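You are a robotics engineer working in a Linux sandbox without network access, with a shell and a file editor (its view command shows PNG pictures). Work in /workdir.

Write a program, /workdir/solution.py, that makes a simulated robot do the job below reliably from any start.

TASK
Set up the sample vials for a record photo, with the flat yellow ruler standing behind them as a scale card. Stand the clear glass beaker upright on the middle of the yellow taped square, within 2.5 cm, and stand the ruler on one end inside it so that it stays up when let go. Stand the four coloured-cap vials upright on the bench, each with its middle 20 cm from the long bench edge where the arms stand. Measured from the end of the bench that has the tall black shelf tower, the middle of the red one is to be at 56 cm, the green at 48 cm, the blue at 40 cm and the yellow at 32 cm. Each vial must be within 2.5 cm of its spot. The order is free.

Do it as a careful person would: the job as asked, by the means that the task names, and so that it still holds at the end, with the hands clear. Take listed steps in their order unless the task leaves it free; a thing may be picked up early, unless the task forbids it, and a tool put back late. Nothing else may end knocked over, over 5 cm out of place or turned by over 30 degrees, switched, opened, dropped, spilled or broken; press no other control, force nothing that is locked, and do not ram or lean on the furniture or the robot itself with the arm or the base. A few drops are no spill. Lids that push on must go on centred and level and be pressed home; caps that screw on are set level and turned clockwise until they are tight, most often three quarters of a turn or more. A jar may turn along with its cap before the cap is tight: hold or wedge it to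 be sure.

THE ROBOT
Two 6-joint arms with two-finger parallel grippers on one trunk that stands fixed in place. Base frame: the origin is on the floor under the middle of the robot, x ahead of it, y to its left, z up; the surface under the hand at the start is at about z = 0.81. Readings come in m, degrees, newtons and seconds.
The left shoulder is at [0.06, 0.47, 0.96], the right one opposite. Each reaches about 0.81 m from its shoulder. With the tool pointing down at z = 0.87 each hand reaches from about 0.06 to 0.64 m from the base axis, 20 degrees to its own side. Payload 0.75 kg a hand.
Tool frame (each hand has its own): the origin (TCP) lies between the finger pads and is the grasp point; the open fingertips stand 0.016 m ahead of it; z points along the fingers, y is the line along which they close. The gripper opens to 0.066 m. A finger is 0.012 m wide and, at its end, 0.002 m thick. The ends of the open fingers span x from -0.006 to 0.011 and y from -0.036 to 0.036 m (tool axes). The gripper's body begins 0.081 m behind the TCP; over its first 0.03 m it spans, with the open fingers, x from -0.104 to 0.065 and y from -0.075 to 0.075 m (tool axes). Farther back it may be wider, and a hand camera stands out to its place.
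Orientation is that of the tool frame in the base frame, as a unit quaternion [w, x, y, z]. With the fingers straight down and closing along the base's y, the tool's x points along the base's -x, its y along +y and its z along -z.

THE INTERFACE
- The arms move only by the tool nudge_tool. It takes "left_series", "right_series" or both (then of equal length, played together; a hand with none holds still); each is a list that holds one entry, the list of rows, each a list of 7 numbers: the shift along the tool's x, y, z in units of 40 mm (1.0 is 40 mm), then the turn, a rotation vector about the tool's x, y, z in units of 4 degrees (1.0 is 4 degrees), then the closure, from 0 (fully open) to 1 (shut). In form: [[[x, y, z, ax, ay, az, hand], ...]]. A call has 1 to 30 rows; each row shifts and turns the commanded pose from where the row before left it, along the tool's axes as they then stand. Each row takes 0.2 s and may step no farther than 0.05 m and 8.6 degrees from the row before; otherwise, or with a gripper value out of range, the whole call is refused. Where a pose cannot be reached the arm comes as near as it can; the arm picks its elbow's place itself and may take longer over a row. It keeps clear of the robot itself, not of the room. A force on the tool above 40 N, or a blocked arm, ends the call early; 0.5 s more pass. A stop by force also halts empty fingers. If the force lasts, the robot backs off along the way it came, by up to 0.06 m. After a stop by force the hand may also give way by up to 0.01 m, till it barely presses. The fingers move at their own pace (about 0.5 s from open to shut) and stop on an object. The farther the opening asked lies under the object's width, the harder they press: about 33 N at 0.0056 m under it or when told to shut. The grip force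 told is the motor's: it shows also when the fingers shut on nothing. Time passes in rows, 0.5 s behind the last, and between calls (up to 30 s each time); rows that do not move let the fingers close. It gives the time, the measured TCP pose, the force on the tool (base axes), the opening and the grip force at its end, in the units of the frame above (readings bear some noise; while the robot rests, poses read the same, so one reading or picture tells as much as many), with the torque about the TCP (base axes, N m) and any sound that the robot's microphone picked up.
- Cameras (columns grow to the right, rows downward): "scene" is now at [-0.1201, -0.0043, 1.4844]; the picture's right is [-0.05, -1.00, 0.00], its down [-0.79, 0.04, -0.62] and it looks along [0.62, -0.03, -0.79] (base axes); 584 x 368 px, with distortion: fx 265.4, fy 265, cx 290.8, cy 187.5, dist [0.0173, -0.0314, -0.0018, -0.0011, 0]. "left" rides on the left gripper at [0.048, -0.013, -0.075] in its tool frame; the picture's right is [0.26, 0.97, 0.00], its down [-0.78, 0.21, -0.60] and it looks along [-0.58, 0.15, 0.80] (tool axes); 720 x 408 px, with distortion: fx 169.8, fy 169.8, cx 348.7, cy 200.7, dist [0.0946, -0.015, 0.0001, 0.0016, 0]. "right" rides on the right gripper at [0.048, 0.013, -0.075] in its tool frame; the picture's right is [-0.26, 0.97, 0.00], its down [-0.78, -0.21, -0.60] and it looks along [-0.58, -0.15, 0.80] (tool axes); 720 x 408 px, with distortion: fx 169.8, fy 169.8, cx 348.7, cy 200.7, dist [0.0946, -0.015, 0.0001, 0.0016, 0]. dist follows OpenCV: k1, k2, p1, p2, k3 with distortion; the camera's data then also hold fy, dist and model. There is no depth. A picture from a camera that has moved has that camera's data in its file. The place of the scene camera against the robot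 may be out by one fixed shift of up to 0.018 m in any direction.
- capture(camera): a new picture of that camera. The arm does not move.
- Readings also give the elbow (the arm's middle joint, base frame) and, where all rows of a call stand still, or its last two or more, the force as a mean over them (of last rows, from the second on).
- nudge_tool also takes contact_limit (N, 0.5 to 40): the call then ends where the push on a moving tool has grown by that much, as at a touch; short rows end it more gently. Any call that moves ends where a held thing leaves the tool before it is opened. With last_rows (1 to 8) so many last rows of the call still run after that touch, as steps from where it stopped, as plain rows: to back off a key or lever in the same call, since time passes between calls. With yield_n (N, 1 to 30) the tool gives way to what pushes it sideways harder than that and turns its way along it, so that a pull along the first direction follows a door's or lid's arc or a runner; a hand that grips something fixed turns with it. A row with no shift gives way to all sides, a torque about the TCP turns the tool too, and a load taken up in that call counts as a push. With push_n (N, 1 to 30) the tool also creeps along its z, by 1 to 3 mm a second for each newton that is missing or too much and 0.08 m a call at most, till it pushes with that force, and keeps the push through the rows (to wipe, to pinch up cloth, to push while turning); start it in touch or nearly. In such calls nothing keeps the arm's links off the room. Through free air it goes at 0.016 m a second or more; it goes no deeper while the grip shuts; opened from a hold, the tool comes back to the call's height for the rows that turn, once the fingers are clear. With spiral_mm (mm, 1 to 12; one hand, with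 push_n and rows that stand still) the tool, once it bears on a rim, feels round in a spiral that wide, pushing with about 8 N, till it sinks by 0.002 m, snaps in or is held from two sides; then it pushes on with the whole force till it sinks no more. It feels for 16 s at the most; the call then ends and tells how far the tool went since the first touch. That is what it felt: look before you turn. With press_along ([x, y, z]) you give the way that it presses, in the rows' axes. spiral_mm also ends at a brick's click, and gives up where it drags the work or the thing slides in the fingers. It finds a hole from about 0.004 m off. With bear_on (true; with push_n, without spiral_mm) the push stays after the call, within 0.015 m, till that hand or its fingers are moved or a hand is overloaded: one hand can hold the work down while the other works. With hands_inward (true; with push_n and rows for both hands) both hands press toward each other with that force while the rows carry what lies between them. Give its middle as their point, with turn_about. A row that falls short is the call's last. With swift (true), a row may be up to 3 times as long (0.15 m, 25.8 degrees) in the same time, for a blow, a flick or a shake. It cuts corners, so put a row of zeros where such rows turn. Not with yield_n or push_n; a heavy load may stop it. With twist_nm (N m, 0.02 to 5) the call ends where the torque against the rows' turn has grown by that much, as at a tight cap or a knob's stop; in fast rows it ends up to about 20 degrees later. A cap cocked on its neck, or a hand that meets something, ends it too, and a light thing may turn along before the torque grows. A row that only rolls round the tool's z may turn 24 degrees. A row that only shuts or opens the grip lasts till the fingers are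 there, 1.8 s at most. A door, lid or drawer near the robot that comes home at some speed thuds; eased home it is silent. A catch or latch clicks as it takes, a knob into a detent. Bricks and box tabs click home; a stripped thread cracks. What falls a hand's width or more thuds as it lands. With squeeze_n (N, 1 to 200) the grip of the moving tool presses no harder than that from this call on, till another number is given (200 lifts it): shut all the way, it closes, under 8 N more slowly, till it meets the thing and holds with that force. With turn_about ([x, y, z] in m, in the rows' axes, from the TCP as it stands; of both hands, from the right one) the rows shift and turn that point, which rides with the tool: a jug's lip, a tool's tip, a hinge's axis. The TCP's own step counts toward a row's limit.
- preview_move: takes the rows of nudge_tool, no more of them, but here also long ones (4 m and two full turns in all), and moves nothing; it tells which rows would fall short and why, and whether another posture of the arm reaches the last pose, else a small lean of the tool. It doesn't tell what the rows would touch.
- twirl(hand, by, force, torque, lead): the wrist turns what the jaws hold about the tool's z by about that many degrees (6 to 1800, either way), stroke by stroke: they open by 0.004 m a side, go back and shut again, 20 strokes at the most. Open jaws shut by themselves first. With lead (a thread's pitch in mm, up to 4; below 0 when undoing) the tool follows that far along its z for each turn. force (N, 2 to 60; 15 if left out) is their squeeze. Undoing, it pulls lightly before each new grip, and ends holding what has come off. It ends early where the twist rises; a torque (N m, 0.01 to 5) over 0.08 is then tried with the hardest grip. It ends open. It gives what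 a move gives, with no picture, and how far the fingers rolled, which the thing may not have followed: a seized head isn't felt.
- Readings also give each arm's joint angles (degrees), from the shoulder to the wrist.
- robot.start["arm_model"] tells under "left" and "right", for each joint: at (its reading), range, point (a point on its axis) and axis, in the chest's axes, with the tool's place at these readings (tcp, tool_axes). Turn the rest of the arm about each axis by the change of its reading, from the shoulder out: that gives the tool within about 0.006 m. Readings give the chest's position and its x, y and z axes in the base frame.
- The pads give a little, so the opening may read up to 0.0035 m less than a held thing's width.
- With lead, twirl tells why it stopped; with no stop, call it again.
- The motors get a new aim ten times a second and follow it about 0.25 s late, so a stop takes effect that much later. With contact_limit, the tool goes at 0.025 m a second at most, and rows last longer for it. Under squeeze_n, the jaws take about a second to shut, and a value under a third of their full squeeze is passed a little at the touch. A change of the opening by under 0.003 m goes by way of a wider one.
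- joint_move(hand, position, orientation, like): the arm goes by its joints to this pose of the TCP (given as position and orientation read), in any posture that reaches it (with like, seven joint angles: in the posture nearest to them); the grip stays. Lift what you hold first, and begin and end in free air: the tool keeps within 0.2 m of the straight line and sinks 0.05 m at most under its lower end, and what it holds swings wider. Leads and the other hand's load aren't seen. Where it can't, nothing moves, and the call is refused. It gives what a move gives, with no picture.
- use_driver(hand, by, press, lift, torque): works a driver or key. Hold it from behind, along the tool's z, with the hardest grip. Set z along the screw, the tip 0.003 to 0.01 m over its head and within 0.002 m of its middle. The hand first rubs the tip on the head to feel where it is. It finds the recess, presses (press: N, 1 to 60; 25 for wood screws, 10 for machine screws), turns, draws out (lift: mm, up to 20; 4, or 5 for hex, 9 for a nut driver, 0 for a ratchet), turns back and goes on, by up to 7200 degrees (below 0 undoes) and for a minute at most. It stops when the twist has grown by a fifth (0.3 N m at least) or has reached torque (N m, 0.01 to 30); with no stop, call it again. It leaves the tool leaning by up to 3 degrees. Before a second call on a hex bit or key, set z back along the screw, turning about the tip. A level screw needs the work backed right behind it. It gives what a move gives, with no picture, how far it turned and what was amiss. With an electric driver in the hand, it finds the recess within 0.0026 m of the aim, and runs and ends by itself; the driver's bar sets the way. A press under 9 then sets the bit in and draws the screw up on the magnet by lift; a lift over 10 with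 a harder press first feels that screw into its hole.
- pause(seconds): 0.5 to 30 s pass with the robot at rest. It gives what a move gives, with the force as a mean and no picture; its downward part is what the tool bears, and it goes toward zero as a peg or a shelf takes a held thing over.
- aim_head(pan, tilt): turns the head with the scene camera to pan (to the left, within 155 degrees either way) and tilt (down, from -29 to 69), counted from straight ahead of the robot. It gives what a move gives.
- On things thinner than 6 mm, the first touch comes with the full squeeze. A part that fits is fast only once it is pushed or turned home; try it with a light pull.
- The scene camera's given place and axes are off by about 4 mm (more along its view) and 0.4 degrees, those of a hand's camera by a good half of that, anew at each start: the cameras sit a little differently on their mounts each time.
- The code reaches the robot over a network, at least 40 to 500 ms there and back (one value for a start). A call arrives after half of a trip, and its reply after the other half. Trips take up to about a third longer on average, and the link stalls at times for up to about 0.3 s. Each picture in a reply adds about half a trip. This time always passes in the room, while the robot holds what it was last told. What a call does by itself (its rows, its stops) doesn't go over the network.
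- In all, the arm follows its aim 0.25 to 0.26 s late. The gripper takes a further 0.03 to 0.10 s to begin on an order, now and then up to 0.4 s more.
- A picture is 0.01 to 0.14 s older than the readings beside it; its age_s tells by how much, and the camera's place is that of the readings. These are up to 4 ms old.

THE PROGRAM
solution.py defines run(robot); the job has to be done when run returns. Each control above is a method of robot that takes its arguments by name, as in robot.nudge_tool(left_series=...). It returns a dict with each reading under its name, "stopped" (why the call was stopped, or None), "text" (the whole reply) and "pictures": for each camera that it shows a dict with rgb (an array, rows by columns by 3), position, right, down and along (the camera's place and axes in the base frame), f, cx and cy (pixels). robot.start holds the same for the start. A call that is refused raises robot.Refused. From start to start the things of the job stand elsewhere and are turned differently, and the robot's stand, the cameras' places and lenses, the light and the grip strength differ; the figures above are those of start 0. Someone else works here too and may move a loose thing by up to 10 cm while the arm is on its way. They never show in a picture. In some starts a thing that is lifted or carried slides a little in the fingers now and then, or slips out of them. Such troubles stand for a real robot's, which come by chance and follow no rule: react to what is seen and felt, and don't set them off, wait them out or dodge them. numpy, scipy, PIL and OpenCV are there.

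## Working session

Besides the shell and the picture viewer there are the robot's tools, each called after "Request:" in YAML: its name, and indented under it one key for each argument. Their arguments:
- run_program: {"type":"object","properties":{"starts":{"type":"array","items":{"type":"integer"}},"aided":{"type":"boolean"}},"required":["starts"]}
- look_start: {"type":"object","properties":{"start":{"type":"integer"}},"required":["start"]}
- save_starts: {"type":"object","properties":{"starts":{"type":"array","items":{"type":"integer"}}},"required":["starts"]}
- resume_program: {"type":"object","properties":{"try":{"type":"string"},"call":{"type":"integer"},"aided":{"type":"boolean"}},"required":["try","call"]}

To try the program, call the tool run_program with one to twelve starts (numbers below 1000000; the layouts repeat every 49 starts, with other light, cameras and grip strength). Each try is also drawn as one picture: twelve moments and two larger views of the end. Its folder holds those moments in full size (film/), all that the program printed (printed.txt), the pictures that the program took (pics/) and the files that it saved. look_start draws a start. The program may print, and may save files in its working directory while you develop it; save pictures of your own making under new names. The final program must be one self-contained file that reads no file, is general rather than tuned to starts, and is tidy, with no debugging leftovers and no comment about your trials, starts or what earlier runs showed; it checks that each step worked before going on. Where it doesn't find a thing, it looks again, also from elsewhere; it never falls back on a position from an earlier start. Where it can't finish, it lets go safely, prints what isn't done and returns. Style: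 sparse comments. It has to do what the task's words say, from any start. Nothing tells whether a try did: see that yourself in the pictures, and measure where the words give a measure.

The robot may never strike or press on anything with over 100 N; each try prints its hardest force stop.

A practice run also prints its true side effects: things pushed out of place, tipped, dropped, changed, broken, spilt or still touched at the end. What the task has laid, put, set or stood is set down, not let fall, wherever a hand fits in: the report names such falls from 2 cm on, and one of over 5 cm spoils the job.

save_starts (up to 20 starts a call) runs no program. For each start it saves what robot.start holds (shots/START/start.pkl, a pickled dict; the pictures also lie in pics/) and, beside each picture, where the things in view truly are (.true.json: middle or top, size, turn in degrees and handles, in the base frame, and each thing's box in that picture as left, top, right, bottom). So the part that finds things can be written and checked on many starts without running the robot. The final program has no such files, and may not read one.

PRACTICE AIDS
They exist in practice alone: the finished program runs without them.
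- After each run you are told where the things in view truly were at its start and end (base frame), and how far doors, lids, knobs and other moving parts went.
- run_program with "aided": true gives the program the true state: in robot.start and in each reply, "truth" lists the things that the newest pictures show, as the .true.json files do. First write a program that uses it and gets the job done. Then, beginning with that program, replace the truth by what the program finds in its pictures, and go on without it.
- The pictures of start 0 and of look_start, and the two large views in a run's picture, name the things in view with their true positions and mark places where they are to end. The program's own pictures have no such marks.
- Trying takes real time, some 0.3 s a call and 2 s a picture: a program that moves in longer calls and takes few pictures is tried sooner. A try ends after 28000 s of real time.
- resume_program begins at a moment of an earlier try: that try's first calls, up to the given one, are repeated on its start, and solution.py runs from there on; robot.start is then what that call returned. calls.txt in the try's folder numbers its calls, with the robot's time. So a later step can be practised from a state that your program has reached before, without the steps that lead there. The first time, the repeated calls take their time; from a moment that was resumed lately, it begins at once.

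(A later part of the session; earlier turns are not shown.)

```bash
cd /workdir; cat src/c_plan.py src/d_hand.py
```

```text
def box_points(low, high, step):
    spans = [np.linspace(a, b, int(np.ceil((b - a) / step)) + 1) for a, b in zip(low, high)]
    points = np.array(list(itertools.product(*spans)))
    return points[(np.isclose(points, low) | np.isclose(points, high)).any(1)]


def cylinder_points(radius, height, step=0.005):
    ring = radius * heading(np.linspace(0, 2 * np.pi, int(6.3 * radius / step) + 1, endpoint=False))
    return np.vstack([ring + level * UP for level in np.linspace(0, height, int(height / step) + 1)])


BODY = box_points([-0.104, -0.075, -0.150], [0.065, 0.075, -0.081], 0.010)
SHAPES = {"beaker": cylinder_points(BEAKER_R + 0.002, BEAKER_H),
          "ruler": box_points([-RULER_L / 2, -RULER_W / 2, 0], [RULER_L / 2, RULER_W / 2, 0], 0.006),
          **{colour: cylinder_points(VIAL_R, VIAL_H) for colour in HUES}}
JAWS = {"beaker": 0.028, "ruler": 0.056, **{colour: 0.040 for colour in HUES}}
HELD_WIDTHS = {"beaker": (0.0015, 0.013), "ruler": (0.029, 0.037), **{colour: (0.009, 0.018) for colour in HUES}}
LEAST_GAP, LONGEST_REACH, LEAST_BEND = 0.007, 0.563, np.radians(14)
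LIFT, HOVER = 0.025, 0.055
PINCH_DRAW = 0.007  # how far a pinch of its wall draws the beaker toward the fingertips

Plan = collections.namedtuple("Plan", "cost hand name grip pick place slant", defaults=[None])
Lookout = collections.namedtuple("Lookout", "pan x y yaw tilt")
LOOKOUTS = [Lookout(-3, 0.30, 0.41, 45, 42), Lookout(-15, 0.33, 0.27, 10, 25),
            Lookout(12, 0.42, 0.46, 70, 30), Lookout(-28, 0.32, 0.45, 15, 15)]


def gripper_points(opening):
    return np.vstack([finger_points(opening, side, 6).reshape(-1, 3) for side in (-1, 1)] + [BODY])


def lookout_pose(hand, lookout=LOOKOUTS[0]):
    side = 1 if hand == "left" else -1
    return (np.array([lookout.x, lookout.y * side, BENCH_Z + 0.26]),
            tool_axes(np.radians(-lookout.yaw * side), np.radians(lookout.tilt)))


def view_pose(name, grasp):
    """Where the hand's camera has the whole thing in sight above the fingers."""
    ahead = grasp[1][:, 2] * [1, 1, 0]
    return shifted(grasp, 0.085 * UP - (0.12 if name == "beaker" else 0.05) * ahead)


def is_upright(frame):
    return frame[1][2, 2] > 0.5


def vial_grips():
    for tilt in np.radians([0, 10, 20, 28, 35, 40, 45]):
        axes = tool_axes(0.0, tilt)
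        yield ((tilt - 0.35) / 0.5) ** 2, (0.032 * UP - 0.006 * axes[:, 2], axes)


def fallen_vial_grips(raising):
    """Grips with the fingers' corner at the bench: slanted to raise the vial, else from above."""
    slants = ((52, 0), (56, 0), (44, 1), (40, 1)) if raising else ((90, 0), (110, 0), (90, 1), (70, 1))
    for (tilt, flipped), roll in itertools.product(slants, (0,) if raising else (0, -0.2, 0.2)):
        axes = tool_axes(0.0, np.radians(tilt)) @ turn(UP * np.pi * flipped)
        corner = max((axes @ [x, 0, TIP] for x in FINGER[0, 1:3]), key=lambda point: point[0])
        place = np.array([VIAL_R - 0.001 - 0.012 * abs(roll), 0, 0.021]) - corner
        yield 15 * abs(roll), compose((np.zeros(3), turn(UP * roll)), (place, axes))


def beaker_grips():
    """Pinches of the wall at the rim, shallower as the tool leans so the fingers clear the rim."""
    for (tilt, depth), side in itertools.product(
            ((15, 0.023), (25, 0.021), (35, 0.018), (43, 0.016), (50, 0.014), (56, 0.012), (62, 0.010)), (1, -1)):
        axes = tool_axes(0.0, np.radians(tilt))
        corner = np.array([0.42 * depth * np.tan(np.radians(tilt + 11)), side * (BEAKER_R - 0.002), BEAKER_H - depth])
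        cost = ((tilt - 15) / 22) ** 2 + 0.2 * (side < 0) + 8 * (depth < 0.012)
        yield cost, (corner - axes @ [FINGER[0, 2], 0, TIP], axes)


def ruler_grips(raising):
    """Grips across the ruler with the fingertips on the bench; its +x end is the one to be raised.

    Only a steep grip of its middle holds it firmly. The others serve to draw it nearer.
    """
    tilts, places = ([0, 4, 8, 12], [0]) if raising else ([0, 8, 20, 32], [0, -0.05, -0.10])
    for tilt, along in itertools.product(np.radians(tilts), places):
        axes = tool_axes(0.0, tilt)
        tip = np.array([along, 0, FINGER[0, 2] * np.sin(tilt) - RULER_T / 2])
        yield (tilt / (0.14 if raising else 0.3)) ** 2 - 30 * along, (tip - TIP * axes[:, 2], axes)


def insertion(beaker, yaw, lean):
    """The ruler's poses: short of the beaker, over it, inside it, on its floor, leaning."""
    steep = min(lean, np.radians(12))
    over = standing_ruler(beaker, yaw, steep, BEAKER_H + 0.025)
    over = shifted(over, 0.007 * heading(yaw))
    inside = standing_ruler(beaker, yaw, min(lean, np.radians(17)), 0.02)
    return [shifted(over, -0.07 * heading(yaw)), over, inside,
            shifted(inside, -0.02 * UP), standing_ruler(beaker, yaw, lean)]


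class Planner:
    """Chooses hands, grips and paths that stay within easy reach and clear of the things."""

    def __init__(self, world):
        self.world = world

    def obstacles(self, without=()):
        names = [name for name in SHAPES if name in self.world.placed and name not in without]
        return cKDTree(np.vstack([carried(self.world.frame(name), SHAPES[name]) for name in names] + [-UP]))

    def load(self, name):
        """The things that move when this one is carried."""
        return {name, "ruler"} if name == "beaker" and self.world.ruler_stands() else {name}

    @staticmethod
    def crowding(tree, poses, shape):
        gap = min(tree.query(carried(pose, shape), distance_upper_bound=0.03)[0].min() for pose in poses)
        return np.inf if gap < LEAST_GAP else (max(0.025 - gap, 0) / 0.008) ** 2

    def strain(self, hand, poses):
        arm = self.world.arms[hand]
        reach = max(np.linalg.norm(arm.wrist(*pose)) for pose in poses)
        if reach > LONGEST_REACH:
            return np.inf
        bend = min(arm.bend(*pose) for pose in poses)
        if bend < LEAST_BEND:
            return np.inf
        return (max(reach - 0.50, 0) / 0.03) ** 2 + (max(0.5 - bend, 0) / 0.25) ** 2

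    def joints_along(self, hand, q, waypoints):
        """The joints at the end of a path, or None if the arm cannot follow it smoothly."""
        arm = self.world.arms[hand]
        for pose in trace(waypoints, 0.03):
            q = self.world.joints_for(hand, *pose, q)
            if (q[4] < LEAST_BEND - 0.05 or np.linalg.norm(arm.wrist(*pose)) > LONGEST_REACH + 0.008
                    or (q < arm.range[:, 0] + 0.08).any() or (q > arm.range[:, 1] - 0.08).any()):
                return None
        return q

    def route(self, hand, q, start, goal, shape, tree):
        """The lowest and straightest clear path: its waypoints and the joints at its end."""
        across = unit(np.cross(UP, goal[0] - start[0]))
        floor = min(start[0][2], goal[0][2])
        best = (np.inf, None, None)
        lowest = lambda poses: min(carried(pose, shape)[:, 2].min() for pose in poses)
        swing = turn(UP * wrap(facing(goal) - facing(start)))
        midway = (blend(start, goal, 0.5)[1], swing @ start[1], swing.T @ goal[1])
        for lift, aside, order in itertools.product((0, 0.035, 0.085, 0.14), (0, -0.05, 0.05, -0.1, 0.1), range(3)):
            cost = 50 * lift + 8 * abs(aside) + 0.3 * order
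            if cost >= best[0] or (order and np.allclose(midway[1], goal[1], atol=0.15)):
                continue
            a, b = (shifted(pose, max(floor + lift - pose[0][2], 0) * UP) for pose in (start, goal))
            waypoints = [start, a, ((a[0] + b[0]) / 2 + aside * across, midway[order]), b, goal]
            if lowest(trace(waypoints[1:4], 0.02)) < BENCH_Z + 0.015:
                continue
            cost += self.crowding(tree, trace(waypoints, 0.012), shape)
            end = self.joints_along(hand, q, waypoints) if cost < best[0] else None
            if end is not None:
                best = (cost, waypoints, end)
        return best[1:]

    def stances(self, hand, grip, frames, shape, tree):
        """The frames at which the hand can have the thing in this grip, with their costs, best first."""
        arm, found = self.world.arms[hand], []
        for frame in frames:
            grasp = compose(frame, grip)
            cost = self.strain(hand, [grasp, shifted(grasp, HOVER * UP)])
            if cost < np.inf and carried(grasp, BODY)[:, 2].min() > BENCH_Z + 0.010:
                cost += (wrap(facing(grasp) - arm.azimuth(grasp[0])) / 1.3) ** 2
                found.append((cost + self.crowding(tree, [grasp, shifted(grasp, HOVER * UP)], shape), frame))
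        return sorted((f for f in found if f[0] < np.inf), key=lambda f: f[0])

    def variants(self, hand, name, frame):
        """The frames that describe the same resting place."""
        if name == "ruler":
            return [frame, (frame[0], frame[1] @ turn(UP * np.pi))]
        if not is_upright(frame):
            return [frame]
        azimuth = self.world.arms[hand].azimuth(frame[0])
        return [(frame[0], turn(UP * (azimuth + yaw))) for yaw in np.radians(np.arange(-168, 181, 12))]

    def carries(self, name, start, goal):
        """Ways to take a thing from one resting place to another, cheapest first."""
        around, tree, plans = self.obstacles({name}), self.obstacles(self.load(name)), []
        if tree.query(carried(goal, SHAPES[name]))[0].min() < LEAST_GAP:
            return []
        if name in HUES:
            grips = vial_grips() if is_upright(start) else fallen_vial_grips(is_upright(goal))
        else:
            grips = beaker_grips() if name == "beaker" else ruler_grips(False)
        shape = gripper_points(JAWS[name])
        for hand, (cost, grip) in itertools.product(HANDS, grips):
            picks = self.stances(hand, grip, self.variants(hand, name, start), shape, around)
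            places = self.stances(hand, grip, self.variants(hand, name, goal), shape, tree) if picks else []
            for (a, pick), (b, place) in itertools.product(picks[:4], places[:4]):
                ends = compose(pick, grip), compose(place, grip)
                between = 0.2 * self.strain(hand, [blend(*ends, share) for share in (0.25, 0.5, 0.75)])
                if between < np.inf or not is_upright(start):
                    plans.append(Plan(cost + a + b + min(between, 3), hand, name, grip, pick, place))
        return sorted(plans, key=lambda plan: plan.cost)

    def insertions(self, start):
        """Ways to stand the ruler in the beaker; a slant is the yaw and lean at which it is let go."""
        tree, plans, shape = self.obstacles({"ruler"}), [], gripper_points(JAWS["ruler"])
        beaker, back = self.world.belief["beaker"], self.world.belief["bench"][2]
        for hand, (cost, grip) in itertools.product(HANDS, ruler_grips(True)):
            picks, slants = self.stances(hand, grip, self.variants(hand, "ruler", start), shape, tree), []
            for yaw, lean in itertools.product(np.radians(np.arange(-64, 65, 8)), np.radians([26, 21, 16, 11])):
                poses = [compose(frame, grip) for frame in insertion(beaker, back + yaw, lean)]
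                strain = self.strain(hand, poses) if picks else np.inf
                if strain < np.inf:
                    slants.append((strain + self.crowding(tree, poses[-2:], shape) + (yaw / 0.6) ** 2
                                   + ((0.46 - lean) / 0.13) ** 2, (back + yaw, lean)))
            slants = sorted(slant for slant in slants if slant[0] < np.inf)
            plans += [Plan(cost + a + b, hand, "ruler", grip, pick, None, slant)
                      for (a, pick), (b, slant) in itertools.product(picks, slants[:3])]
        return sorted(plans, key=lambda plan: plan.cost)

    @staticmethod
    def loaded_shape(plan):
        """The gripper with the thing in it; a raised ruler may swing between the pads."""
        return np.vstack([gripper_points(0.02)]
                         + [(SHAPES[plan.name] @ turn([0, swing, 0]) - plan.grip[0]) @ plan.grip[1]
                            for swing in ((-0.4, 0, 0.4) if plan.slant else (0,))])

    def workable(self, plan):
        """Whether the arm can follow the plan from its parking place to the release."""
        hand, name, world = plan.hand, plan.name, self.world
        grasp = compose(plan.pick, plan.grip)
        view, lifted = view_pose(name, grasp), shifted(grasp, LIFT * UP)
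        _, q = self.route(hand, world.posture[hand], lookout_pose(hand), view,
                          gripper_points(JAWS[name]), self.obstacles())
        if plan.slant:
            ending = [compose(frame, plan.grip) for frame in insertion(world.belief["beaker"], *plan.slant)]
        else:
            ending = [shifted(compose(plan.place, plan.grip), height * UP) for height in (LIFT, 0, HOVER)]
        if q is not None:
            q = self.joints_along(hand, q, [view, grasp, lifted])
        if q is not None:
            _, q = self.route(hand, q, lifted, ending[0], self.loaded_shape(plan), self.obstacles(self.load(name)))
        return q is not None and self.joints_along(hand, q, ending) is not None

    def first_workable(self, plans):
        return next(filter(self.workable, plans), None)

    def stopovers(self, name, start):
        """Resting places from which a thing may be easier to finish with."""
        world, tree = self.world, self.obstacles({name})
        edge, _, yaw = world.belief["bench"]
        if name == "ruler":
            return [(on_bench([edge + 0.08, y], RULER_T / 2), turn(UP * (yaw + np.pi / 2)))
                    for y in np.arange(-3, 4) * 0.06]
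        spots = [on_bench([edge + depth, y]) for depth in (0.08, 0.14, 0.20, 0.25) for y in np.arange(-4, 5) * 0.07]
        spots = [spot for spot in spots if np.linalg.norm(spot - start[0]) > 0.03 and world.is_bare(spot)
                 and tree.query(spot + SHAPES[name])[0].min() > 0.03]
        if is_upright(start):
            return [(spot, np.eye(3)) for spot in spots]
        middle, frames = on_bench(carried(start, 0.021 * UP)), []
        for spot in [middle] + sorted(spots, key=lambda spot: np.linalg.norm(spot - middle))[:16]:
            inward = world.arms["left" if spot[1] > 0 else "right"].azimuth(spot) + np.pi
            frames += [(spot, np.eye(3))] + [lying_vial(spot, inward + turned, 0.021) for turned in (-0.7, 0, 0.7)]
        return frames

    def plan(self, name, goal):
        """The best plan to stand a thing on the goal, or the first of two that do it by a stopover."""
        def finishes(frame):
            return self.insertions(frame) if name == "ruler" else self.carries(name, frame, (on_bench(goal), np.eye(3)))

        start = self.world.frame(name)
        direct = self.first_workable(finishes(start)[:30])
        if direct and direct.cost < 9:
            return direct
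        relays = []
        for stop in self.stopovers(name, start):
            first = self.carries(name, start, stop)
            second = first and finishes(stop)
            if second:
                relays.append((first[0].cost + second[0].cost + 4, first, second))
        for cost, first, second in sorted(relays, key=lambda relay: relay[0])[:12]:
            if direct and direct.cost < cost:
                break
            plan = self.first_workable(second[:6]) and self.first_workable(first[:6])
            if plan:
                return plan
        return direct

    def clearance(self, name, goal):
        """A plan that takes aside a vial which alone keeps the thing from being moved."""
        world = self.world
        for colour in sorted(world.placed & set(HUES) - {name}):
            world.placed.remove(colour)
            blocked = self.plan(name, goal)
            world.placed.add(colour)
            if not blocked:
                continue
            start, busy = world.frame(colour), np.array([blocked.pick[0][:2], goal])
            stops = [stop for stop in self.stopovers(colour, start)
                     if np.linalg.norm(busy - stop[0][:2], axis=1).min() > 0.13]
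            plans = [plan for stop in stops for plan in self.carries(colour, start, stop)[:2]]
            return self.first_workable(sorted(plans, key=lambda plan: plan.cost)[:12])
        return None


class Hand:
    """Moves one arm along true poses, making up for the sag and friction of its joints."""

    LAG = np.radians([[-0.15, 0.0, -0.3, -0.3, -0.2, -0.3], [0.15, 0.0, 0.9, 0.3, 0.7, 0.3]])
    SHOULDER_LAG_PER_M = np.radians(6.0)

    def __init__(self, robot, world, name):
        self.robot, self.world, self.name, self.arm = robot, world, name, world.arms[name]
        self.closure, self.learnt, self.trail = 0.0, np.zeros((2, 6)), []
        self.read(robot.start)
        self.command = self.reading

    def read(self, reply):
        w, *xyz = reply[self.name + "_orientation"]
        self.reading = np.array(reply[self.name + "_position"]), Rotation.from_quat([*xyz, w]).as_matrix()
        self.joints = reply[self.name + "_joint angles"]
        self.q = self.arm.solve(*self.reading, np.radians(self.joints)[Arm.JOINTS])
        self.opening = reply[self.name + "_gripper_width"]
        self.world.note_posture(self.name, self.q)

    @property
    def pose(self):
        return self.world.hand_pose(self.name, self.q)

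    def aim(self, q, way):
        """The pose to command so that joints moving in the given ways (0: at rest) come to q."""
        rising, falling = self.LAG + self.learnt
        falling[1] += self.SHOULDER_LAG_PER_M * np.linalg.norm(self.arm.wrist(*self.arm.pose(q))[:2])
        return self.arm.pose(q - (rising + falling) / 2 + way * (falling - rising) / 2)

    def send(self, aims, closures=None):
        rows = []
        for aim, closure in zip(aims, closures or itertools.repeat(self.closure)):
            for pose in trace([self.command, aim], 0.036):
                shift, axes = relative(self.command, pose)
                rows.append([*(shift / 0.04).tolist(), *(np.degrees(turn_of(axes)) / 4).tolist(), float(closure)])
                self.command, self.closure = pose, closure
        for first in range(0, len(rows), 30):
            reply = self.robot.nudge_tool(**{self.name + "_series": [rows[first:first + 30]]})
            self.read(reply)
            if reply["stopped"]:
                self.command = self.reading
                raise Trouble(f"the {self.name} arm was stopped: {reply['stopped']}")

    def follow(self, waypoints, step=0.022, learn=0.3):
        """Goes through the waypoints, then rests with the joints' friction unloaded."""
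        q, anchor, way, aims = self.q, self.q, np.zeros(6), []
        for pose in trace([self.pose] + waypoints, step):
            self.trail.append(pose)
            q = self.world.joints_for(self.name, *pose, q)
            moved = np.abs(q - anchor) > 0.0012
            way, anchor = np.where(moved, np.sign(q - anchor), way), np.where(moved, q, anchor)
            aims += [self.aim(q, way)] if aims else [self.aim(self.q, way), self.aim(q, way)]
        self.send(aims + aims[-1:] * 3 + [self.aim(q, 0)])
        if np.abs(self.q - q).max() > 0.6 or np.linalg.norm(self.pose[0] - waypoints[-1][0]) > 0.05:
            raise Trouble(f"the {self.name} arm did not follow its path")
        miss = np.clip(self.q - q, -0.02, 0.02)
        self.learnt = np.clip(self.learnt + learn * np.array([way > 0, way < 0]) * miss, -0.03, 0.03)

    def retrace(self):
        """Goes back along the trail, to the last pose that lies clear above its beginning."""
        misses = [np.linalg.norm(p - self.pose[0]) + 0.25 * np.linalg.norm(turn_of(R @ self.pose[1].T))
                  for p, R in self.trail]
        way_back = self.trail[:np.argmin(misses)][::-1]
        self.follow([pose for pose in way_back if np.linalg.norm(pose[0] - self.trail[0][0]) > 0.012])

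    def holds(self, name):
        return self.closure > 0.99 and HELD_WIDTHS[name][0] <= self.opening <= HELD_WIDTHS[name][1]

    def settle(self, pose, tolerance=0.002):
        """Corrects the pose a few times; if that is in vain, nothing is learnt from it."""
        learnt = self.learnt
        for _ in range(4):
            shift, axes = relative(self.pose, pose)
            if np.linalg.norm(shift) < tolerance and np.linalg.norm(turn_of(axes)) < 0.025:
                return
            self.follow([pose], 0.008, 0.7)
        self.learnt = learnt

    def touch_down(self, pose, margin=0.015):
        """Lowers the tool past the pose until something bears it, or by the margin at most."""
        for depth in np.arange(0.006, margin + 0.006, 0.004):
            target = shifted(pose, -depth * UP)
            self.follow([target], 0.005, 0.0)
            if self.pose[0][2] > target[0][2] + 0.0035:
                return

    def set_jaws(self, opening, rows=1):
        """Opens or shuts the fingers while the arm rests where it is."""
        closures = np.linspace(self.closure, 1 - opening / OPEN, rows + 1)[1:].tolist()
        self.send([self.aim(self.q, 0)] * (rows + 2), closures + closures[-1:] * 2)

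    def jump(self, pose):
        """Goes by the joints, which also brings the commanded pose back in step."""
        q = self.world.joints_for(self.name, *pose, self.arm.zero)
        self.command = self.aim(q, 0)
        *xyz, w = Rotation.from_matrix(self.command[1]).as_quat().tolist()
        like = np.insert(np.degrees(q), 2, 0.0).tolist()
        self.read(self.robot.joint_move(hand=self.name, position=self.command[0].tolist(),
                                        orientation=[w, *xyz], like=like))
```

```bash
cd /workdir; cat src/e_job.py; cat dev/wrap.py
```

```text
class Job:
    ORDER = ("beaker", "ruler", "blue", "yellow", "green", "red")
    MOST_MOVES, MOST_FAILURES = 30, 6

    def __init__(self, robot):
        self.robot, self.world = robot, World(robot.start)
        self.planner = Planner(self.world)
        self.hands = {name: Hand(robot, self.world, name) for name in HANDS}
        self.failures, self.blocked = collections.Counter(), None
        self.mishaps = (Trouble, robot.Refused)

    def look(self, camera):
        data = self.robot.capture(camera=camera)["pictures"][camera]
        return self.world.admit(camera, data, OPEN if camera == "scene" else self.hands[camera].opening)

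    def survey(self):
        """Finds everything anew, with both hands out of the way."""
        world = self.world
        scene = world.overview = self.look("scene")
        if "square" not in world.placed:
            world.find_square(scene)
        if "ruler" not in world.placed:
            world.find_lying_ruler(scene)
        for colour in set(HUES) - world.placed:
            world.find_vial([scene], colour)
        world.track(scene)
        views = [scene]
        for hand in reversed(HANDS):
            views.append(self.look(hand))
            world.track(views[-1])
        if "square" in world.placed and "bench" not in world.placed:
            world.find_bench(scene, views[1:])
            for view in views:
                world.track(view)
        for view in views:
            world.repose(view)
        for colour in HUES:
            world.find_vial(views, colour)
        world.find_ruler(views)
        world.find_beaker(views)

    def turn_head(self, pan):
        self.robot.aim_head(pan=pan, tilt=50)
        self.world.belief.fade("scene", 0.9, World.SCENE)

    def survey_from(self, lookout):
        self.turn_head(lookout.pan)
        for hand in self.hands.values():
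            with contextlib.suppress(*self.mishaps):
                self.travel(hand, lookout_pose(hand.name, lookout), gripper_points(OPEN), step=0.03)
        self.survey()
        self.turn_head(LOOKOUTS[0].pan)
        for hand in self.hands.values():
            self.park(hand)

    def goal(self, name):
        if name not in HUES:
            return self.world.belief["square"][:2]
        bench = self.world.belief["bench"]
        return bench[:2] + (turn(UP * bench[2]) @ [ROW_FROM_EDGE, ROW_FROM_END[name], 0])[:2]

    def is_done(self, name, tolerance=0.011):
        world = self.world
        if not {name, "square", "bench"} <= world.placed:
            return False
        if name == "ruler":
            return world.ruler_stands()
        if name == "beaker":
            tolerance = max(tolerance, 0.021 if self.is_done("ruler") else 0.014)
        return world.lying.get(name) is None and np.linalg.norm(world.belief[name][:2] - self.goal(name)) < tolerance

    def travel(self, hand, goal, shape, without=(), step=0.022):
        waypoints, _ = self.planner.route(hand.name, hand.q, hand.pose, goal, shape, self.planner.obstacles(without))
        if waypoints is None:
            raise Trouble(f"the {hand.name} hand has no clear way")
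        hand.follow(waypoints[1:], step)

    def park(self, hand):
        goal = lookout_pose(hand.name)
        try:
            self.travel(hand, goal, gripper_points(hand.opening), step=0.03)
        except self.mishaps:
            back = -0.06 * unit(hand.arm.wrist(*hand.pose) * [1, 1, 0])
            with contextlib.suppress(*self.mishaps):
                hand.follow([shifted(hand.pose, back + max(goal[0][2] - hand.pose[0][2], 0) * UP)], 0.012)
        hand.jump(goal)
        hand.set_jaws(OPEN)

    def confirm(self, hand, name, reach=0.007):
        """Looks through the hand's camera; the thing has to be where it is believed to be."""
        world, picture = self.world, self.look(hand.name)
        world.loosen(name)
        seen = world.track(picture)
        if not (world.track_beaker(picture, reach) if name == "beaker" else seen.get(name, 0) > 0.5):
            world.loosen(hand.name, np.radians([0.7] * 6))
            raise Trouble("it is not where it was")
        if world.lying.get(name) is not None:
            world.track_fallen(picture, name)

    def take(self, hand, plan):
        """Closes in on the thing by sight and grips it. Gives the tool's pose in the thing's frame."""
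        name, world = plan.name, self.world
        stance = relative(world.frame(name), plan.pick)

        def grasp():
            return compose(compose(world.frame(name), stance), plan.grip)

        self.travel(hand, view_pose(name, grasp()), gripper_points(OPEN), step=0.03)
        self.confirm(hand, name, 0.018)
        hand.set_jaws(JAWS[name])
        hand.follow([shifted(grasp(), HOVER * UP)], 0.015)
        self.confirm(hand, name)
        hand.settle(shifted(grasp(), 0.045 * UP), 0.004)
        if name == "ruler":
            hand.follow([shifted(grasp(), 0.012 * UP)], 0.008)
            self.confirm(hand, name)
            hand.settle(shifted(grasp(), 0.010 * UP))
            hand.touch_down(grasp())
        else:
            hand.follow([grasp()], 0.008)
            self.confirm(hand, name)
            hand.settle(grasp())
        grip = relative(compose(world.frame(name), stance), hand.pose)
        hand.trail = [hand.pose]
        hand.set_jaws(0.0, 6)
        self.check_hold(hand, name)
        return grip

    @staticmethod
    def check_hold(hand, name):
        if not hand.holds(name):
            raise Trouble(f"the {hand.name} hand has no proper hold of it")

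    def move(self, hand, plan):
        """Takes a thing and sets it down on the plan's place."""
        name, world, load = plan.name, self.world, self.planner.load(plan.name)
        self.take(hand, plan)
        world.placed -= load
        hand.follow([shifted(hand.pose, LIFT * UP)], 0.008)
        self.check_hold(hand, name)
        release = compose(plan.place, plan.grip)
        if name == "beaker":
            release = shifted(release, -PINCH_DRAW * plan.place[1][:, 0])
        self.travel(hand, shifted(release, LIFT * UP), self.planner.loaded_shape(plan), step=0.015)
        self.check_hold(hand, name)
        world.track(self.look(hand.name))
        hand.settle(shifted(release, 0.015 * UP), 0.003)
        hand.touch_down(release)
        if "ruler" in load:
            world.put_ruler(compose(plan.place, relative(plan.pick, world.ruler_pose())), World.RULER_LET_GO)
        if name != "ruler" and is_upright(plan.place):
            world.stand(name, plan.place[0])

    def stand_ruler(self, hand, plan):
        """Raises the ruler, lowers it into the beaker by sight and leans it on the rim."""
        world = self.world

        def stage(number):
            frame = insertion(world.belief["beaker"], *plan.slant)[number]
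            return compose(frame, relative(world.ruler_pose(), hand.pose))

        grip = self.take(hand, plan)
        world.put_ruler(relative(grip, (np.zeros(3), np.eye(3))), [0.006, 0.001, 0.001, 0.01, 0.05, 0.03], hand.name)
        hand.follow([shifted(hand.pose, LIFT * UP)], 0.008)
        self.check_hold(hand, "ruler")
        self.travel(hand, stage(0), self.planner.loaded_shape(plan), {"ruler"}, 0.018)
        for _ in range(2):
            world.loosen_grip()
            for camera in (hand.name, "scene"):
                picture = self.look(camera)
                if world.track(picture).get("ruler", 0) < 0.3:
                    raise Trouble("it is not in the hand as it was")
            hand.follow([stage(1)], 0.012)
        if not world.beaker_stayed(picture):
            raise Trouble("the beaker is not where it was")
        hand.settle(stage(1), 0.003)
        hand.follow([stage(2)], 0.008)
        hand.touch_down(stage(3))
        hand.follow([shifted(stage(4), max(hand.pose[0][2] - stage(3)[0][2], -0.005) * UP)], 0.006, 0.0)
        world.put_ruler(world.ruler_pose(), World.RULER_LET_GO)

    def attempt(self, plan):
        """Carries out a plan. If it goes wrong, what is still held goes back where it was."""
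        hand, name, world = self.hands[plan.hand], plan.name, self.world
        try:
            (self.stand_ruler if plan.slant else self.move)(hand, plan)
        except self.mishaps as trouble:
            print(f"{name}: {trouble}")
            self.failures[name] += 1
            world.placed.discard(name)
            if hand.holds(name):
                with contextlib.suppress(*self.mishaps):
                    hand.retrace()
                    hand.touch_down(hand.trail[0], 0.03)
        world.ruler_hand = None
        with contextlib.suppress(*self.mishaps):
            hand.set_jaws(max(JAWS[name], hand.opening), 5)
            hand.follow([shifted(hand.pose, -0.06 * hand.pose[1][:, 2] if name == "ruler" else HOVER * UP)], 0.008)
        self.park(hand)

    def next_plan(self):
        """A plan for the first thing that can be moved; those that keep failing wait till last."""
        if not {"square", "bench"} <= self.world.placed:
            return None
        names = [name for name in self.ORDER
                 if name in self.world.placed and not self.is_done(name)
                 and self.failures[name] < self.MOST_FAILURES and (name != "ruler" or self.is_done("beaker"))]
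        names.sort(key=lambda name: (name != self.blocked, self.failures[name] // 3))
        for name in names:
            plan = self.planner.plan(name, self.goal(name))
            if plan:
                return plan
        for name in names:
            plan = self.planner.clearance(name, self.goal(name))
            if plan:
                self.blocked = name
                self.failures[name] += 1
                return plan
        return None

    def find_work(self):
        """The next plan, after looking from elsewhere too while something is missing or undone."""
        self.survey()
        plan = self.next_plan()
        for lookout in LOOKOUTS[1:]:
            if plan or all(map(self.is_done, self.ORDER)):
                break
            self.survey_from(lookout)
            plan = self.next_plan()
        return plan

    def prepare(self):
        """Parks the hands, and learns the arms' errors from there and from their first pictures."""
        world = self.world
        first = [world.admit(hand, self.robot.start["pictures"][hand]) for hand in HANDS]
        self.turn_head(LOOKOUTS[0].pan)
        for hand in self.hands.values():
            hand.jump(lookout_pose(hand.name))
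        self.survey()
        for picture in first:
            world.note_posture(picture.camera, picture.joints)
            world.track(picture)
        if "bench" in world.placed:  # its near edge shows truly only from above it
            over_edge = LOOKOUTS[0]._replace(x=world.belief["bench"][0] + 0.07)
            if over_edge.x > LOOKOUTS[0].x + 0.03:
                self.survey_from(over_edge)

    def run(self):
        try:
            self.prepare()
            plan = self.find_work()
            for _ in range(self.MOST_MOVES):
                if plan is None:
                    break
                self.attempt(plan)
                plan = self.find_work()
        except self.mishaps as trouble:
            print(f"giving up: {trouble}")
        undone = [name if name in SHAPES.keys() - HUES else name + " vial"
                  for name in self.ORDER if not self.is_done(name, 0.021)]
        print("not in place: " + ", ".join(undone) if undone else "everything is in place")


def run(robot):
    Job(robot).run()


# ---- development logging ----
import pickle, traceback, time as _time
np.set_printoptions(precision=1, suppress=True, linewidth=220)
_LOG=[]; _T=open('trace.txt','w'); _S={'n':0,'truth':None}
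def _p(*a): _T.write(' '.join(map(str,a))+'\n'); _T.flush()
class _R:
    def __init__(s,r): s._r=r; s.start=r.start; s.Refused=r.Refused; _LOG.append(('start',{},r.start))
    def __getattr__(s,n):
        f=getattr(s._r,n)
        def g(**k):
            o=f(**k); _LOG.append((n,k,o)); _S['n']+=1
            if 'left_position' in o: _S['last']=o
            if o.get('stopped'): _p('   STOP',o['text'][:400])
            if n=='capture' and o.get('truth'): _p('      T',' '.join(f"{t['name'][-5:]}{(np.array(t['centre'])*1e3).round().astype(int)}t{t.get('tilt')}" for t in o['truth'] if 'centre' in t and t['name'] in('sample vial','lab beaker','ruler') and (t.get('tilt') or t['foot_top_z'][0]>.8125)))
            if n=='capture': _S['rgb']=o['pictures'][k['camera']]['rgb']; _S['truth']=o.get('truth')
            return o
        return g
def _wrap(cls,name,after):
    f=getattr(cls,name)
    def g(s,*a,**k):
        r=f(s,*a,**k); after(s,r,*a,**k); return r
    setattr(cls,name,g)
def _follow(s,r,way,*a,**k):
    p,R=s.pose; o=_S['last']
    _p(f"  #{_S['n']} {s.name[0]} to",(way[-1][0]*1e3).round(),'err',(p-way[-1][0])*1e3,'rot %.1f'%np.degrees(np.linalg.norm(turn_of(R@way[-1][1].T))),'F',np.array(o[s.name+'_contact_force']).round(),'w %.1f'%(s.opening*1e3),a)
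    _LOG.append(('follow',dict(hand=s.name,q=s.q,goal=s.world.joints_for(s.name,*way[-1],s.q),learnt=s.learnt.copy(),args=a),{}))
_wrap(Hand,'follow',_follow)
_wrap(Hand,'set_jaws',lambda s,r,o,*a:_p(f"  #{_S['n']} {s.name[0]} jaws {o} -> {s.opening*1e3:.1f}",_S['last'][s.name+'_finger_force'],(s.pose[0]*1e3)))
OVERLAY
def _look(s,r,c): r.rgb=_S['rgb']; r.n=_S['n']; _LOG.append(('look',dict(world=pickle.dumps({k:(v.__dict__ if k=='belief' else v) for k,v in s.world.__dict__.items() if k not in('arms','overview')}),opening=getattr(r,'opening',0)),{}))
_wrap(Job,'look',_look)
def _save(w,p):
    if hasattr(p,'rgb'): cv2.imwrite(f'ov{p.n:03d}_{p.camera}.jpg',overlay(w,p,p.rgb,2)[...,::-1])
def _track(s,r,p,*a): _p(f'  #{getattr(p,"n",0)} see {p.camera}',' '.join(f'{k[:2]}{v:.1f}' for k,v in r.items())); _save(s,p)
_wrap(World,'track',_track)
_wrap(World,'track_beaker',lambda s,r,p,*a:(_p('     beaker',r,s.belief['beaker']*1e3,'score %.2f'%beaker_score(p,on_bench(s.belief['beaker'])[None])[0]),_save(s,p)))
def _survey(s,r,*a):
    w=s.world; _p('SURVEY t=%.0f'%_S['last']['time_s'],' '.join(f"{n[:3]}{(w.belief[n][:3 if n=='ruler' else 2]*1e3).round()}{'L' if w.lying.get(n) is not None else ''}" for n in sorted(w.placed)),'ruler',np.degrees(w.belief['ruler'][3:]) if 'ruler' in w.placed else None,'benchyaw %.1f'%np.degrees(w.belief['bench'][2]) if 'bench' in w.placed else '')
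_wrap(Job,'survey',_survey)
DESC
_wrap(Job,'next_plan',lambda s,r,*a:_p('PLAN',desc(s.world,r or None)))
_print=print
def print(*a): _p('PRINT',*a); _print(*a)
_run=run
def run(robot):
    try: _run(_R(robot))
    except Exception: _p(traceback.format_exc()); print('CRASH',traceback.format_exc()[-300:])
    finally: pickle.dump(_LOG,open('log.pkl','wb'))
```

```bash
cd /workdir/dev; cat g11.py; echo ------; python3 g11.py 2>&1 | tail -130
```

```text
import glob,re
for d in sorted(glob.glob('/workdir/runs/0[12][0-9]*')):
    r=d.split('/')[-1]
    if int(r[:3])<14: continue
    try: txt=open(d+'/trace.txt').read()
    except: continue
    for seg in txt.split('PLAN ')[1:]:
        if not seg.startswith('ru') or 'ins' not in seg.split('\n')[0]: continue
        L=[l for l in seg.split('SURVEY')[0].split('\n')]
        k=[i for i,l in enumerate(L) if 'jaws 0.0 ->' in l]
        if not k: continue
        k=k[0]; tos=[l for l in L[:k] if ' to [' in l]
        F=lambda l:[float(x) for x in re.search(r'F \[([^\]]*)\]',l)[1].split()]
        e=lambda l:float(re.search(r'err \[([^\]]*)\]',l)[1].split()[2])
        td=[l for l in tos if '0.005, 0.0' in l]; pre=[l for l in tos if '0.005, 0.0' not in l][-1]
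        after=[]
        for l in L[k+1:]:
            if 'jaws' in l or 'STOP' in l: 
                if 'STOP' in l: after.append('LOST')
                break
            if ' to [' in l: after.append(re.search(r' w (\S+)',l)[1])
        t=[re.search(r'ruler\[[^\]]*\]t(\d+)',l) for l in L[k:]]; t=[m[1] for m in t if m][:1]
        print(r.replace('_start',':'),' '.join(L[0].split()[0:3:2]),'n%d lag%.1f dFz%+.0f'%(len(td),e(td[-1]),F(td[-1])[2]-F(pre)[2]),*L[k].split('->')[1].split()[:2],'|',*after[:3],after[-1] if len(after)>3 else '','tilt',*t)
------
014:10 ru:l t8 n1 lag10.9 dFz+13 33.1 23.9 | 33.1 33.1 33.1 33.1 tilt 77
014:14 ru:r t16 n1 lag11.3 dFz+6 32.9 23.9 | LOST  tilt
014:14 ru:r t16 n1 lag11.2 dFz+14 33.1 24.0 | LOST  tilt
014:14 ru:r t16 n1 lag11.4 dFz+16 33.2 23.9 | 32.9 32.9 32.9 LOST tilt 77
014:15 ru:l t8 n2 lag7.6 dFz+7 32.8 28.8 | 32.8 32.8 32.8 32.8 tilt 77
014:17 ru:l t8 n1 lag5.6 dFz+6 32.9 26.6 | 32.9 32.9 32.9 32.9 tilt 78
014:18 ru:l t8 n1 lag6.9 dFz+11 32.8 32.3 | 32.8 32.8 32.8 33.2 tilt 78
014:19 ru:l t8 n1 lag5.6 dFz+10 33.0 25.4 | 33.0 33.0 33.0 33.0 tilt 78
014:9 ru:r t8 n2 lag6.5 dFz+6 32.8 33.0 | 32.8 32.8 32.8 32.8 tilt 78
016:12 ru:l t0 n1 lag5.1 dFz+10 32.9 29.8 | 32.9 32.9 32.9 32.9 tilt 77
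016:13 ru:l t4 n1 lag4.7 dFz+8 32.9 31.9 | 32.9 32.9 32.9 32.9 tilt 78
016:14 ru:l t8 n1 lag11.6 dFz+15 33.1 24.0 | 33.1 33.1 33.1 33.1 tilt 77
016:49 ru:r t8 n1 lag11.1 dFz+12 33.0 25.9 | 33.0 33.0 33.0 33.0 tilt 78
016:50 ru:l t8 n1 lag10.3 dFz+3 32.7 33.1 | 32.7 32.7 32.7 32.7 tilt 78
016:52 ru:r t12 n1 lag4.4 dFz+6 32.7 26.0 | 32.7 32.7 32.7 32.7 tilt 78
016:54 ru:l t0 n1 lag5.5 dFz+8 33.0 24.3 | 33.0 33.0 33.0 33.0 tilt 78
016:8 ru:l t4 n1 lag5.1 dFz+10 33.0 32.3 | 33.0 33.0 33.0 33.0 tilt 77
017:51 ru:l t4 n1 lag6.6 dFz+14 32.7 32.3 | 32.7 32.7  tilt
017:51 ru:l t4 n1 lag6.6 dFz+6 32.8 31.8 | 32.8 32.8 32.8 32.8 tilt 77
017:53 ru:r t4 n1 lag9.7 dFz+11 32.8 32.8 | 32.8 32.8  tilt 177
017:53 ru:r t4 n1 lag9.1 dFz+13 32.8 33.0 | 32.8 32.8 32.8 32.8 tilt 102
017:55 ru:l t4 n1 lag9.1 dFz+8 32.8 32.2 | 32.8 32.8  tilt
017:55 ru:l t4 n1 lag8.6 dFz+8 32.8 32.3 | 32.8 32.8 32.8 32.8 tilt 77
017:56 ru:l t8 n1 lag10.3 dFz+14 32.9 21.5 | 32.9 32.9  tilt
017:56 ru:l t8 n1 lag10.1 dFz+9 32.8 21.8 | 32.8 32.8 32.8 32.8 tilt 77
017:58 ru:r t8 n1 lag8.7 dFz+12 32.8 32.6 | 32.8 LOST  tilt
017:58 ru:r t8 n1 lag8.8 dFz+14 32.8 32.7 | 32.8 LOST  tilt
017:58 ru:l t12 n1 lag6.6 dFz+8 32.9 33.0 | 32.9 32.9 32.9 32.9 tilt 79
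017:60 ru:r t0 n1 lag7.7 dFz+13 32.7 31.7 | 32.7 32.7  tilt 177
017:60 ru:r t12 n1 lag4.0 dFz+3 32.7 32.8 | 32.7 32.7 32.7 32.7 tilt 100
017:63 ru:r t8 n1 lag3.5 dFz+4 32.9 32.0 | 32.9 32.9  tilt
017:63 ru:r t12 n1 lag3.8 dFz+0 32.8 32.5 | 32.8 32.8 32.8 32.8 tilt 78
017:65 ru:l t4 n1 lag10.5 dFz+11 32.8 33.0 | 32.8 32.8  tilt
017:65 ru:l t12 n1 lag11.0 dFz+9 32.8 32.4 | 32.8 32.8 32.8 32.8 tilt 77
021:51 ru:l t4 n1 lag6.1 dFz+11 32.8 32.1 | 32.8 32.8 32.8 32.8 tilt 77
021:57 ru:l t4 n1 lag8.9 dFz+10 32.8 32.0 | 32.8 32.8 32.8 32.8 tilt 78
021:58 ru:r t8 n1 lag8.5 dFz+11 32.9 32.8 | LOST  tilt
021:58 ru:r t8 n1 lag8.9 dFz+3 32.8 32.9 | 32.8 32.8 32.8 32.8 tilt 78
021:59 ru:l t4 n1 lag5.6 dFz+9 32.9 32.9 | 32.9 32.9 32.9 32.9 tilt 78
021:61 ru:l t0 n1 lag7.7 dFz+10 32.9 25.7 | 32.9 32.9 32.9 32.9 tilt 77
021:63 ru:r t8 n2 lag7.3 dFz+4 33.0 32.5 | 33.0 33.0 33.0 33.0 tilt 78
021:65 ru:l t12 n1 lag11.0 dFz+14 32.7 32.5 | 32.7 33.0 33.0 33.0 tilt 78
021:67 ru:l t4 n1 lag9.0 dFz+15 33.0 23.5 | 33.0 33.0 33.0 33.0 tilt 77
022:100 ru:l t8 n1 lag6.2 dFz+4 33.0 27.7 | 33.0 33.0 33.0 33.0 tilt 77
022:102 ru:r t4 n1 lag7.0 dFz+9 32.7 31.6 | 32.7 32.7 32.7 32.7 tilt 78
022:59 ru:l t4 n1 lag5.0 dFz+4 32.8 32.3 | 32.8 32.8 32.8 32.8 tilt 77
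022:63 ru:r t8 n2 lag6.5 dFz+8 32.7 32.3 | 32.7 32.7 32.7 32.7 tilt 78
022:65 ru:l t4 n1 lag10.8 dFz+9 32.8 32.3 | 32.8 32.8 32.8 32.8 tilt 78
022:98 ru:r t4 n1 lag5.1 dFz+4 32.8 31.4 | 32.8 32.8 32.8 32.8 tilt 78
022:99 ru:l t8 n1 lag3.9 dFz+1 32.7 32.6 | 32.7 32.7 32.7 32.7 tilt 78
024:109 ru:r t0 n1 lag6.0 dFz+10 33.0 33.1 | 33.0 33.0 33.0 33.0 tilt 78
024:52 ru:r t12 n1 lag4.5 dFz+5 32.7 26.5 | LOST  tilt
024:52 ru:r t12 n1 lag4.2 dFz+6 32.9 26.1 | 32.9 LOST  tilt
024:52 ru:r t12 n1 lag4.4 dFz+5 32.7 25.7 | 32.7 32.7 32.7 32.7 tilt 78
024:98 ru:r t4 n1 lag5.6 dFz+0 32.9 31.7 | 32.9 31.6 LOST  tilt 77
```

```bash
cd /workdir; ls runs/024_start98 | head -100; cat dev/ed.py; cat dev/rd.py; cat dev/rep.py; cat dev/x4.py
```

```text
calls.txt
film
film.png
log.pkl
ov004_scene.jpg
ov005_right.jpg
ov006_left.jpg
ov007_scene.jpg
ov008_right.jpg
ov009_left.jpg
ov011_right.jpg
ov014_right.jpg
ov019_right.jpg
ov023_right.jpg
ov034_scene.jpg
ov035_right.jpg
ov036_left.jpg
ov038_right.jpg
ov041_right.jpg
ov044_right.jpg
ov048_right.jpg
ov056_scene.jpg
ov057_right.jpg
ov058_left.jpg
ov060_right.jpg
ov063_right.jpg
ov066_right.jpg
ov072_right.jpg
ov073_scene.jpg
ov080_scene.jpg
ov081_right.jpg
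ov082_left.jpg
ov086_scene.jpg
ov087_right.jpg
ov088_left.jpg
ov099_scene.jpg
ov100_right.jpg
ov101_left.jpg
ov112_scene.jpg
ov113_right.jpg
ov114_left.jpg
pics
printed.txt
solution.py
trace.txt
def sub(f,*pairs):
    p='/workdir/src/'+f; s=open(p).read()
    for a,b in zip(pairs[::2],pairs[1::2]):
        assert s.count(a)==1,(f,s.count(a),a)
        s=s.replace(a,b)
    open(p,'w').write(s)
def cut(f,a,b,new):
    p='/workdir/src/'+f; s=open(p).read(); i=s.index(a); j=s.index(b,i) if b else len(s)
    open(p,'w').write(s[:i]+new+s[j:])
import sys,pickle
exec(open('../src/a_base.py').read()+open('../src/b_world.py').read()+open('../src/c_plan.py').read()); exec(open('ov.py').read())
from lib import mosaic
np.set_printoptions(precision=1,suppress=True,linewidth=200)
def load(run):
    import glob
    L=pickle.load(open(glob.glob(f'/workdir/runs/{run}*/log.pkl')[0],'rb')); C=[None]; X={}
    for e in L[1:]:
        if e[0] in('follow','look'): X[len(C)-1]=e[1]
        else: C.append(e)
    return L[0][2],C,X
def restore(st,C,X,n):
    w=World(st); d=pickle.loads(X[n]['world']); w.belief.__dict__.update(d.pop('belief')); w.__dict__.update(d)
    c=C[n][1]['camera']; p=w.admit(c,C[n][2]['pictures'][c],X[n]['opening']); p.rgb=C[n][2]['pictures'][c]['rgb']; return w,p
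def triple(f):
    st,C,X,n,T=pickle.load(open(f,'rb')); w,p=restore(st,C,X,n+2)
    views=[w.admit(C[k][1]['camera'],C[k][2]['pictures'][C[k][1]['camera']]) for k in (n,n+1)]+[p]
    w.track(p)
    for v,k in zip(views,C): w.repose(v); v.rgb=C[k][2]['pictures'][v.camera]['rgb']
    off=np.r_[w.belief['square'][:2]-T['yellow taped square']['top'][:2],0]
    return w,views,T,off
# short report of a run: plans, troubles, true tilts in hand
import sys,glob,re
for d in sorted(glob.glob(f'/workdir/runs/{sys.argv[1]}*')):
    L=open(d+'/trace.txt').read().split('\n'); out=[]
    for i,l in enumerate(L):
        if l.startswith('PLAN'): out.append(' '.join(l.split()[1:4]))
        if l.startswith(('PRINT','   STOP','Trace')): out.append('** '+[x for x in L[:i] if x.startswith('  #')][-1].split()[0]+' '+l.strip()[:110])
        for m in re.finditer(r'(eaker|vial)\[[^\]]*\]t(\d+)',l):
            t=f'({m[1][0]}{m[2]})'
            if 3<int(m[2])<88 or (88<=int(m[2]) and '(v90)' not in out[-3:]): out.append(t if int(m[2])<88 else '(v90)')
    print(d.split('/')[-1],' | '.join(out))

# experiment: lets go of the load part-way through its first carry
_travel=Job.travel; _att=Job.attempt; _X={'done':set()}
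def _attempt(self,plan): _X['name']=plan.name; return _att(self,plan)
def _drop(self,hand,goal,shape,without=(),step=0.022):
    rng=_X.setdefault('rng',np.random.default_rng(int(abs(self.robot.start['left_position'][0])*1e4)))
    n=_X.get('name')
    if hand.closure>.99 and n in DROP and n not in _X['done']:
        _X['done'].add(n)
        way,_=self.planner.route(hand.name,hand.q,hand.pose,goal,shape,self.planner.obstacles(without))
        poses=trace(way,step); k=max(1,int(len(poses)*rng.uniform(.1,1.0)))
        hand.follow(poses[:k],step); _p('DROP',n,k,len(poses))
        hand.set_jaws(min(hand.opening+.014,OPEN),1); hand.follow([shifted(hand.pose,.025*UP)],.012); hand.set_jaws(0.0,1); raise Trouble('dropped')
        if poses[k:]: hand.follow(poses[k:],step)
        return
    return _travel(self,hand,goal,shape,without,step)
Job.travel=_drop; Job.attempt=_attempt
DROP={'blue','red','green','yellow'}
```

```bash
cd /workdir; sed -n '/PLAN ru/,$p' runs/024_start98/trace.txt | cut -c1-260 | head -70; for d in runs/026* runs/027*; do grep -B3 'jaws 0.0 -> 0\.\|jaws 0.0 -> -0' $d/trace.txt | grep '0.005, 0.0' | cut -c1-200; done
```

```text
PLAN ru:r c1.8 t4 y40 r524 ins-0/26
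  #59 r to [388. -57. 911.] err [ 0.6 -1.2  3.3] rot 0.4 F [ 0.  1. -1.] w 66.0 (0.03,)
      T 
  #60 see right sq1.0 ru1.0 be0.9 re1.0 gr1.0
  #61 r jaws 0.056 -> 56.0 0.0 [387.1 -56.  913.6]
  #62 r to [388. -53. 881.] err [-1.   0.1  0.4] rot 0.4 F [-0.  0. -2.] w 56.0 (0.015,)
      T 
  #63 see right sq1.0 ru1.0 be0.8 re1.0 gr1.0
  #64 r to [388. -53. 871.] err [-0.6  0.3  0.8] rot 0.2 F [-8. -8. -3.] w 56.0 (0.008, 0.7)
  #65 r to [388. -53. 838.] err [-1.1 -0.3 -0.7] rot 0.3 F [-6. -8. -3.] w 56.0 (0.008,)
      T 
  #66 see right sq0.7 ru1.0 be0.8 re1.0 gr1.0
  #67 r to [388. -52. 820.] err [0.5 0.3 5.6] rot 0.3 F [-4. -5. -3.] w 55.6 (0.005, 0.0)
  #68 r jaws 0.0 -> 32.9 31.7 [388.7 -50.3 827.8]
  #69 r to [389. -50. 853.] err [ 0.6 -0.1  2. ] rot 0.1 F [-8. -9. -3.] w 32.9 (0.008,)
  #71 r to [ 480. -108. 1088.] err [ 1.1 -0.6 -1.1] rot 0.4 F [ 1.  2. -3.] w 31.6 (0.018,)
      T ruler[ 500 -110 1085]t77
  #72 see right ru0.9
      T ruler[ 500 -110 1085]t77
  #73 see scene sq1.0 ru0.6 be0.8 re1.0 ye0.0 gr1.0 bl0.0
   STOP time_s: 176.1
left_position: [0.2999, 0.4108, 1.0706]
left_orientation: [0.332, 0.358, 0.862, -0.135]
left_contact_force: [0.9, 0.1, 0.1]
left_ft_torque: [0.05, 0.02, 0.0]
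left_gripper_width: 0.0659
left_finger_force: 0.0
left_joint angles: [-13.4, -40.8, 0.0, 132.1, 37.7, 68.2, -66.4]
left_elbow: [-0.0871, 0.4329, 1.226]
right_position: [0.4857, -0.0998, 1.0843]
right_orientation: [0.659, -0.014,
PRINT ruler: the right arm was stopped: stopped in row 4 (right hand): the held thing left the tool; the commanded pose is now the measured one
  #75 r jaws 0.056 -> 56.2 0.1 [ 489.1 -109.3 1091. ]
  #76 r to [ 430. -109. 1099.] err [-3.4 -3.3 12.4] rot 1.9 F [-0. -3. -4.] w 56.2 (0.008,)
  #77 r to [ 300. -410. 1070.] err [-2.5 -2.3  6.7] rot 1.9 F [-5.  1. -5.] w 56.2 (0.03,)
  #79 r jaws 0.066 -> 65.9 0.0 [ 299.5 -411.3 1070.8]
      T ruler[671 -32 827]t90
  #80 see scene sq1.0 ru0.4 be1.0 re1.0 ye1.0 gr1.0 bl1.0
      T ruler[671 -32 827]t90
  #81 see right sq0.9 ru0.1 be1.0 re0.0 ye1.0 bl1.0
      T ruler[671 -32 827]t90
  #82 see left sq0.9 ru0.4 be0.7 re1.0 gr1.0
  #80 see scene ru0.4
  #81 see right ru0.0
  #82 see left ru0.4
SURVEY t=187 bea[ 535. -107.] ben[ 233. -499.] blu[ 453. -298.] gre[516. 148.] red[427. 197.] rul[727. -45. 812.] squ[542. -63.] yel[ 500. -279.] ruler [ 6.8  0.  -0. ] benchyaw -0.1
PLAN NONE
  #84 l to [ 330.  270. 1070.] err [ 0.9 -0.   0. ] rot 0.3 F [-2.  3. -5.] w 65.9 (0.03,)
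  #85 r to [ 330. -270. 1070.] err [-0.8 -0.7  1.8] rot 0.4 F [-4. -5. -6.] w 65.9 (0.03,)
      T ruler[671 -32 827]t90
  #86 see scene sq1.0 ru0.5 be0.8 re1.0 ye1.0 gr1.0 bl1.0
      T ruler[671 -32 827]t90
  #87 see right sq0.7 ru0.0 be1.0 re1.0 ye1.0 gr1.0 bl1.0
      T ruler[671 -32 827]t90
  #88 see left sq0.9 ru0.2 be0.0 re1.0 ye1.0 gr1.0
  #86 see scene ru0.4
  #87 see right ru0.0
  #88 see left ru0.2
SURVEY t=203 bea[ 533. -107.] ben[ 232. -499.] blu[ 453. -297.] gre[516. 148.] red[426. 197.] rul[727. -44. 812.] squ[541. -63.] yel[ 500. -278.] ruler [ 7.  0. -0.] benchyaw -0.1
  #90 l to [ 300.  410. 1070.] err [ 1.   0.7 -1.6] rot 0.6 F [5. 2. 2.] w 65.9 (0.03,)
  #92 l jaws 0.066 -> 65.9 0.0 [ 301.1  410.7 1070.4]
  #93 r to [ 300. -410. 1070.] err [ 0.7  0.3 -2.6] rot 0.8 F [ 4.  1. -2.] w 65.9 (0.03,)
  #95 r jaws 0.066 -> 65.9 0.0 [ 300.9 -410.3 1067.9]
PLAN NONE
  #97 l to [ 420.  460. 1070.] err [-0.9  0.1 -0.3] rot 0.4 F [-3. -2. -4.] w 65.9 (0.03,)
  #98 r to [ 420. -460. 1070.] err [ 0.8 -0.3  0.5] rot 0.4 F [-3. -0. -3.] w 65.9 (0.03,)
      T ruler[671 -32 827]t90
  #99 see scene sq1.0 ru0.4 be1.0 re1.0 ye1.0 gr1.0 bl1.0
      T ruler[671 -32 827]t90
  #100 see right sq0.8 ru0.1 be0.6 ye1.0 gr1.0 bl1.0
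```

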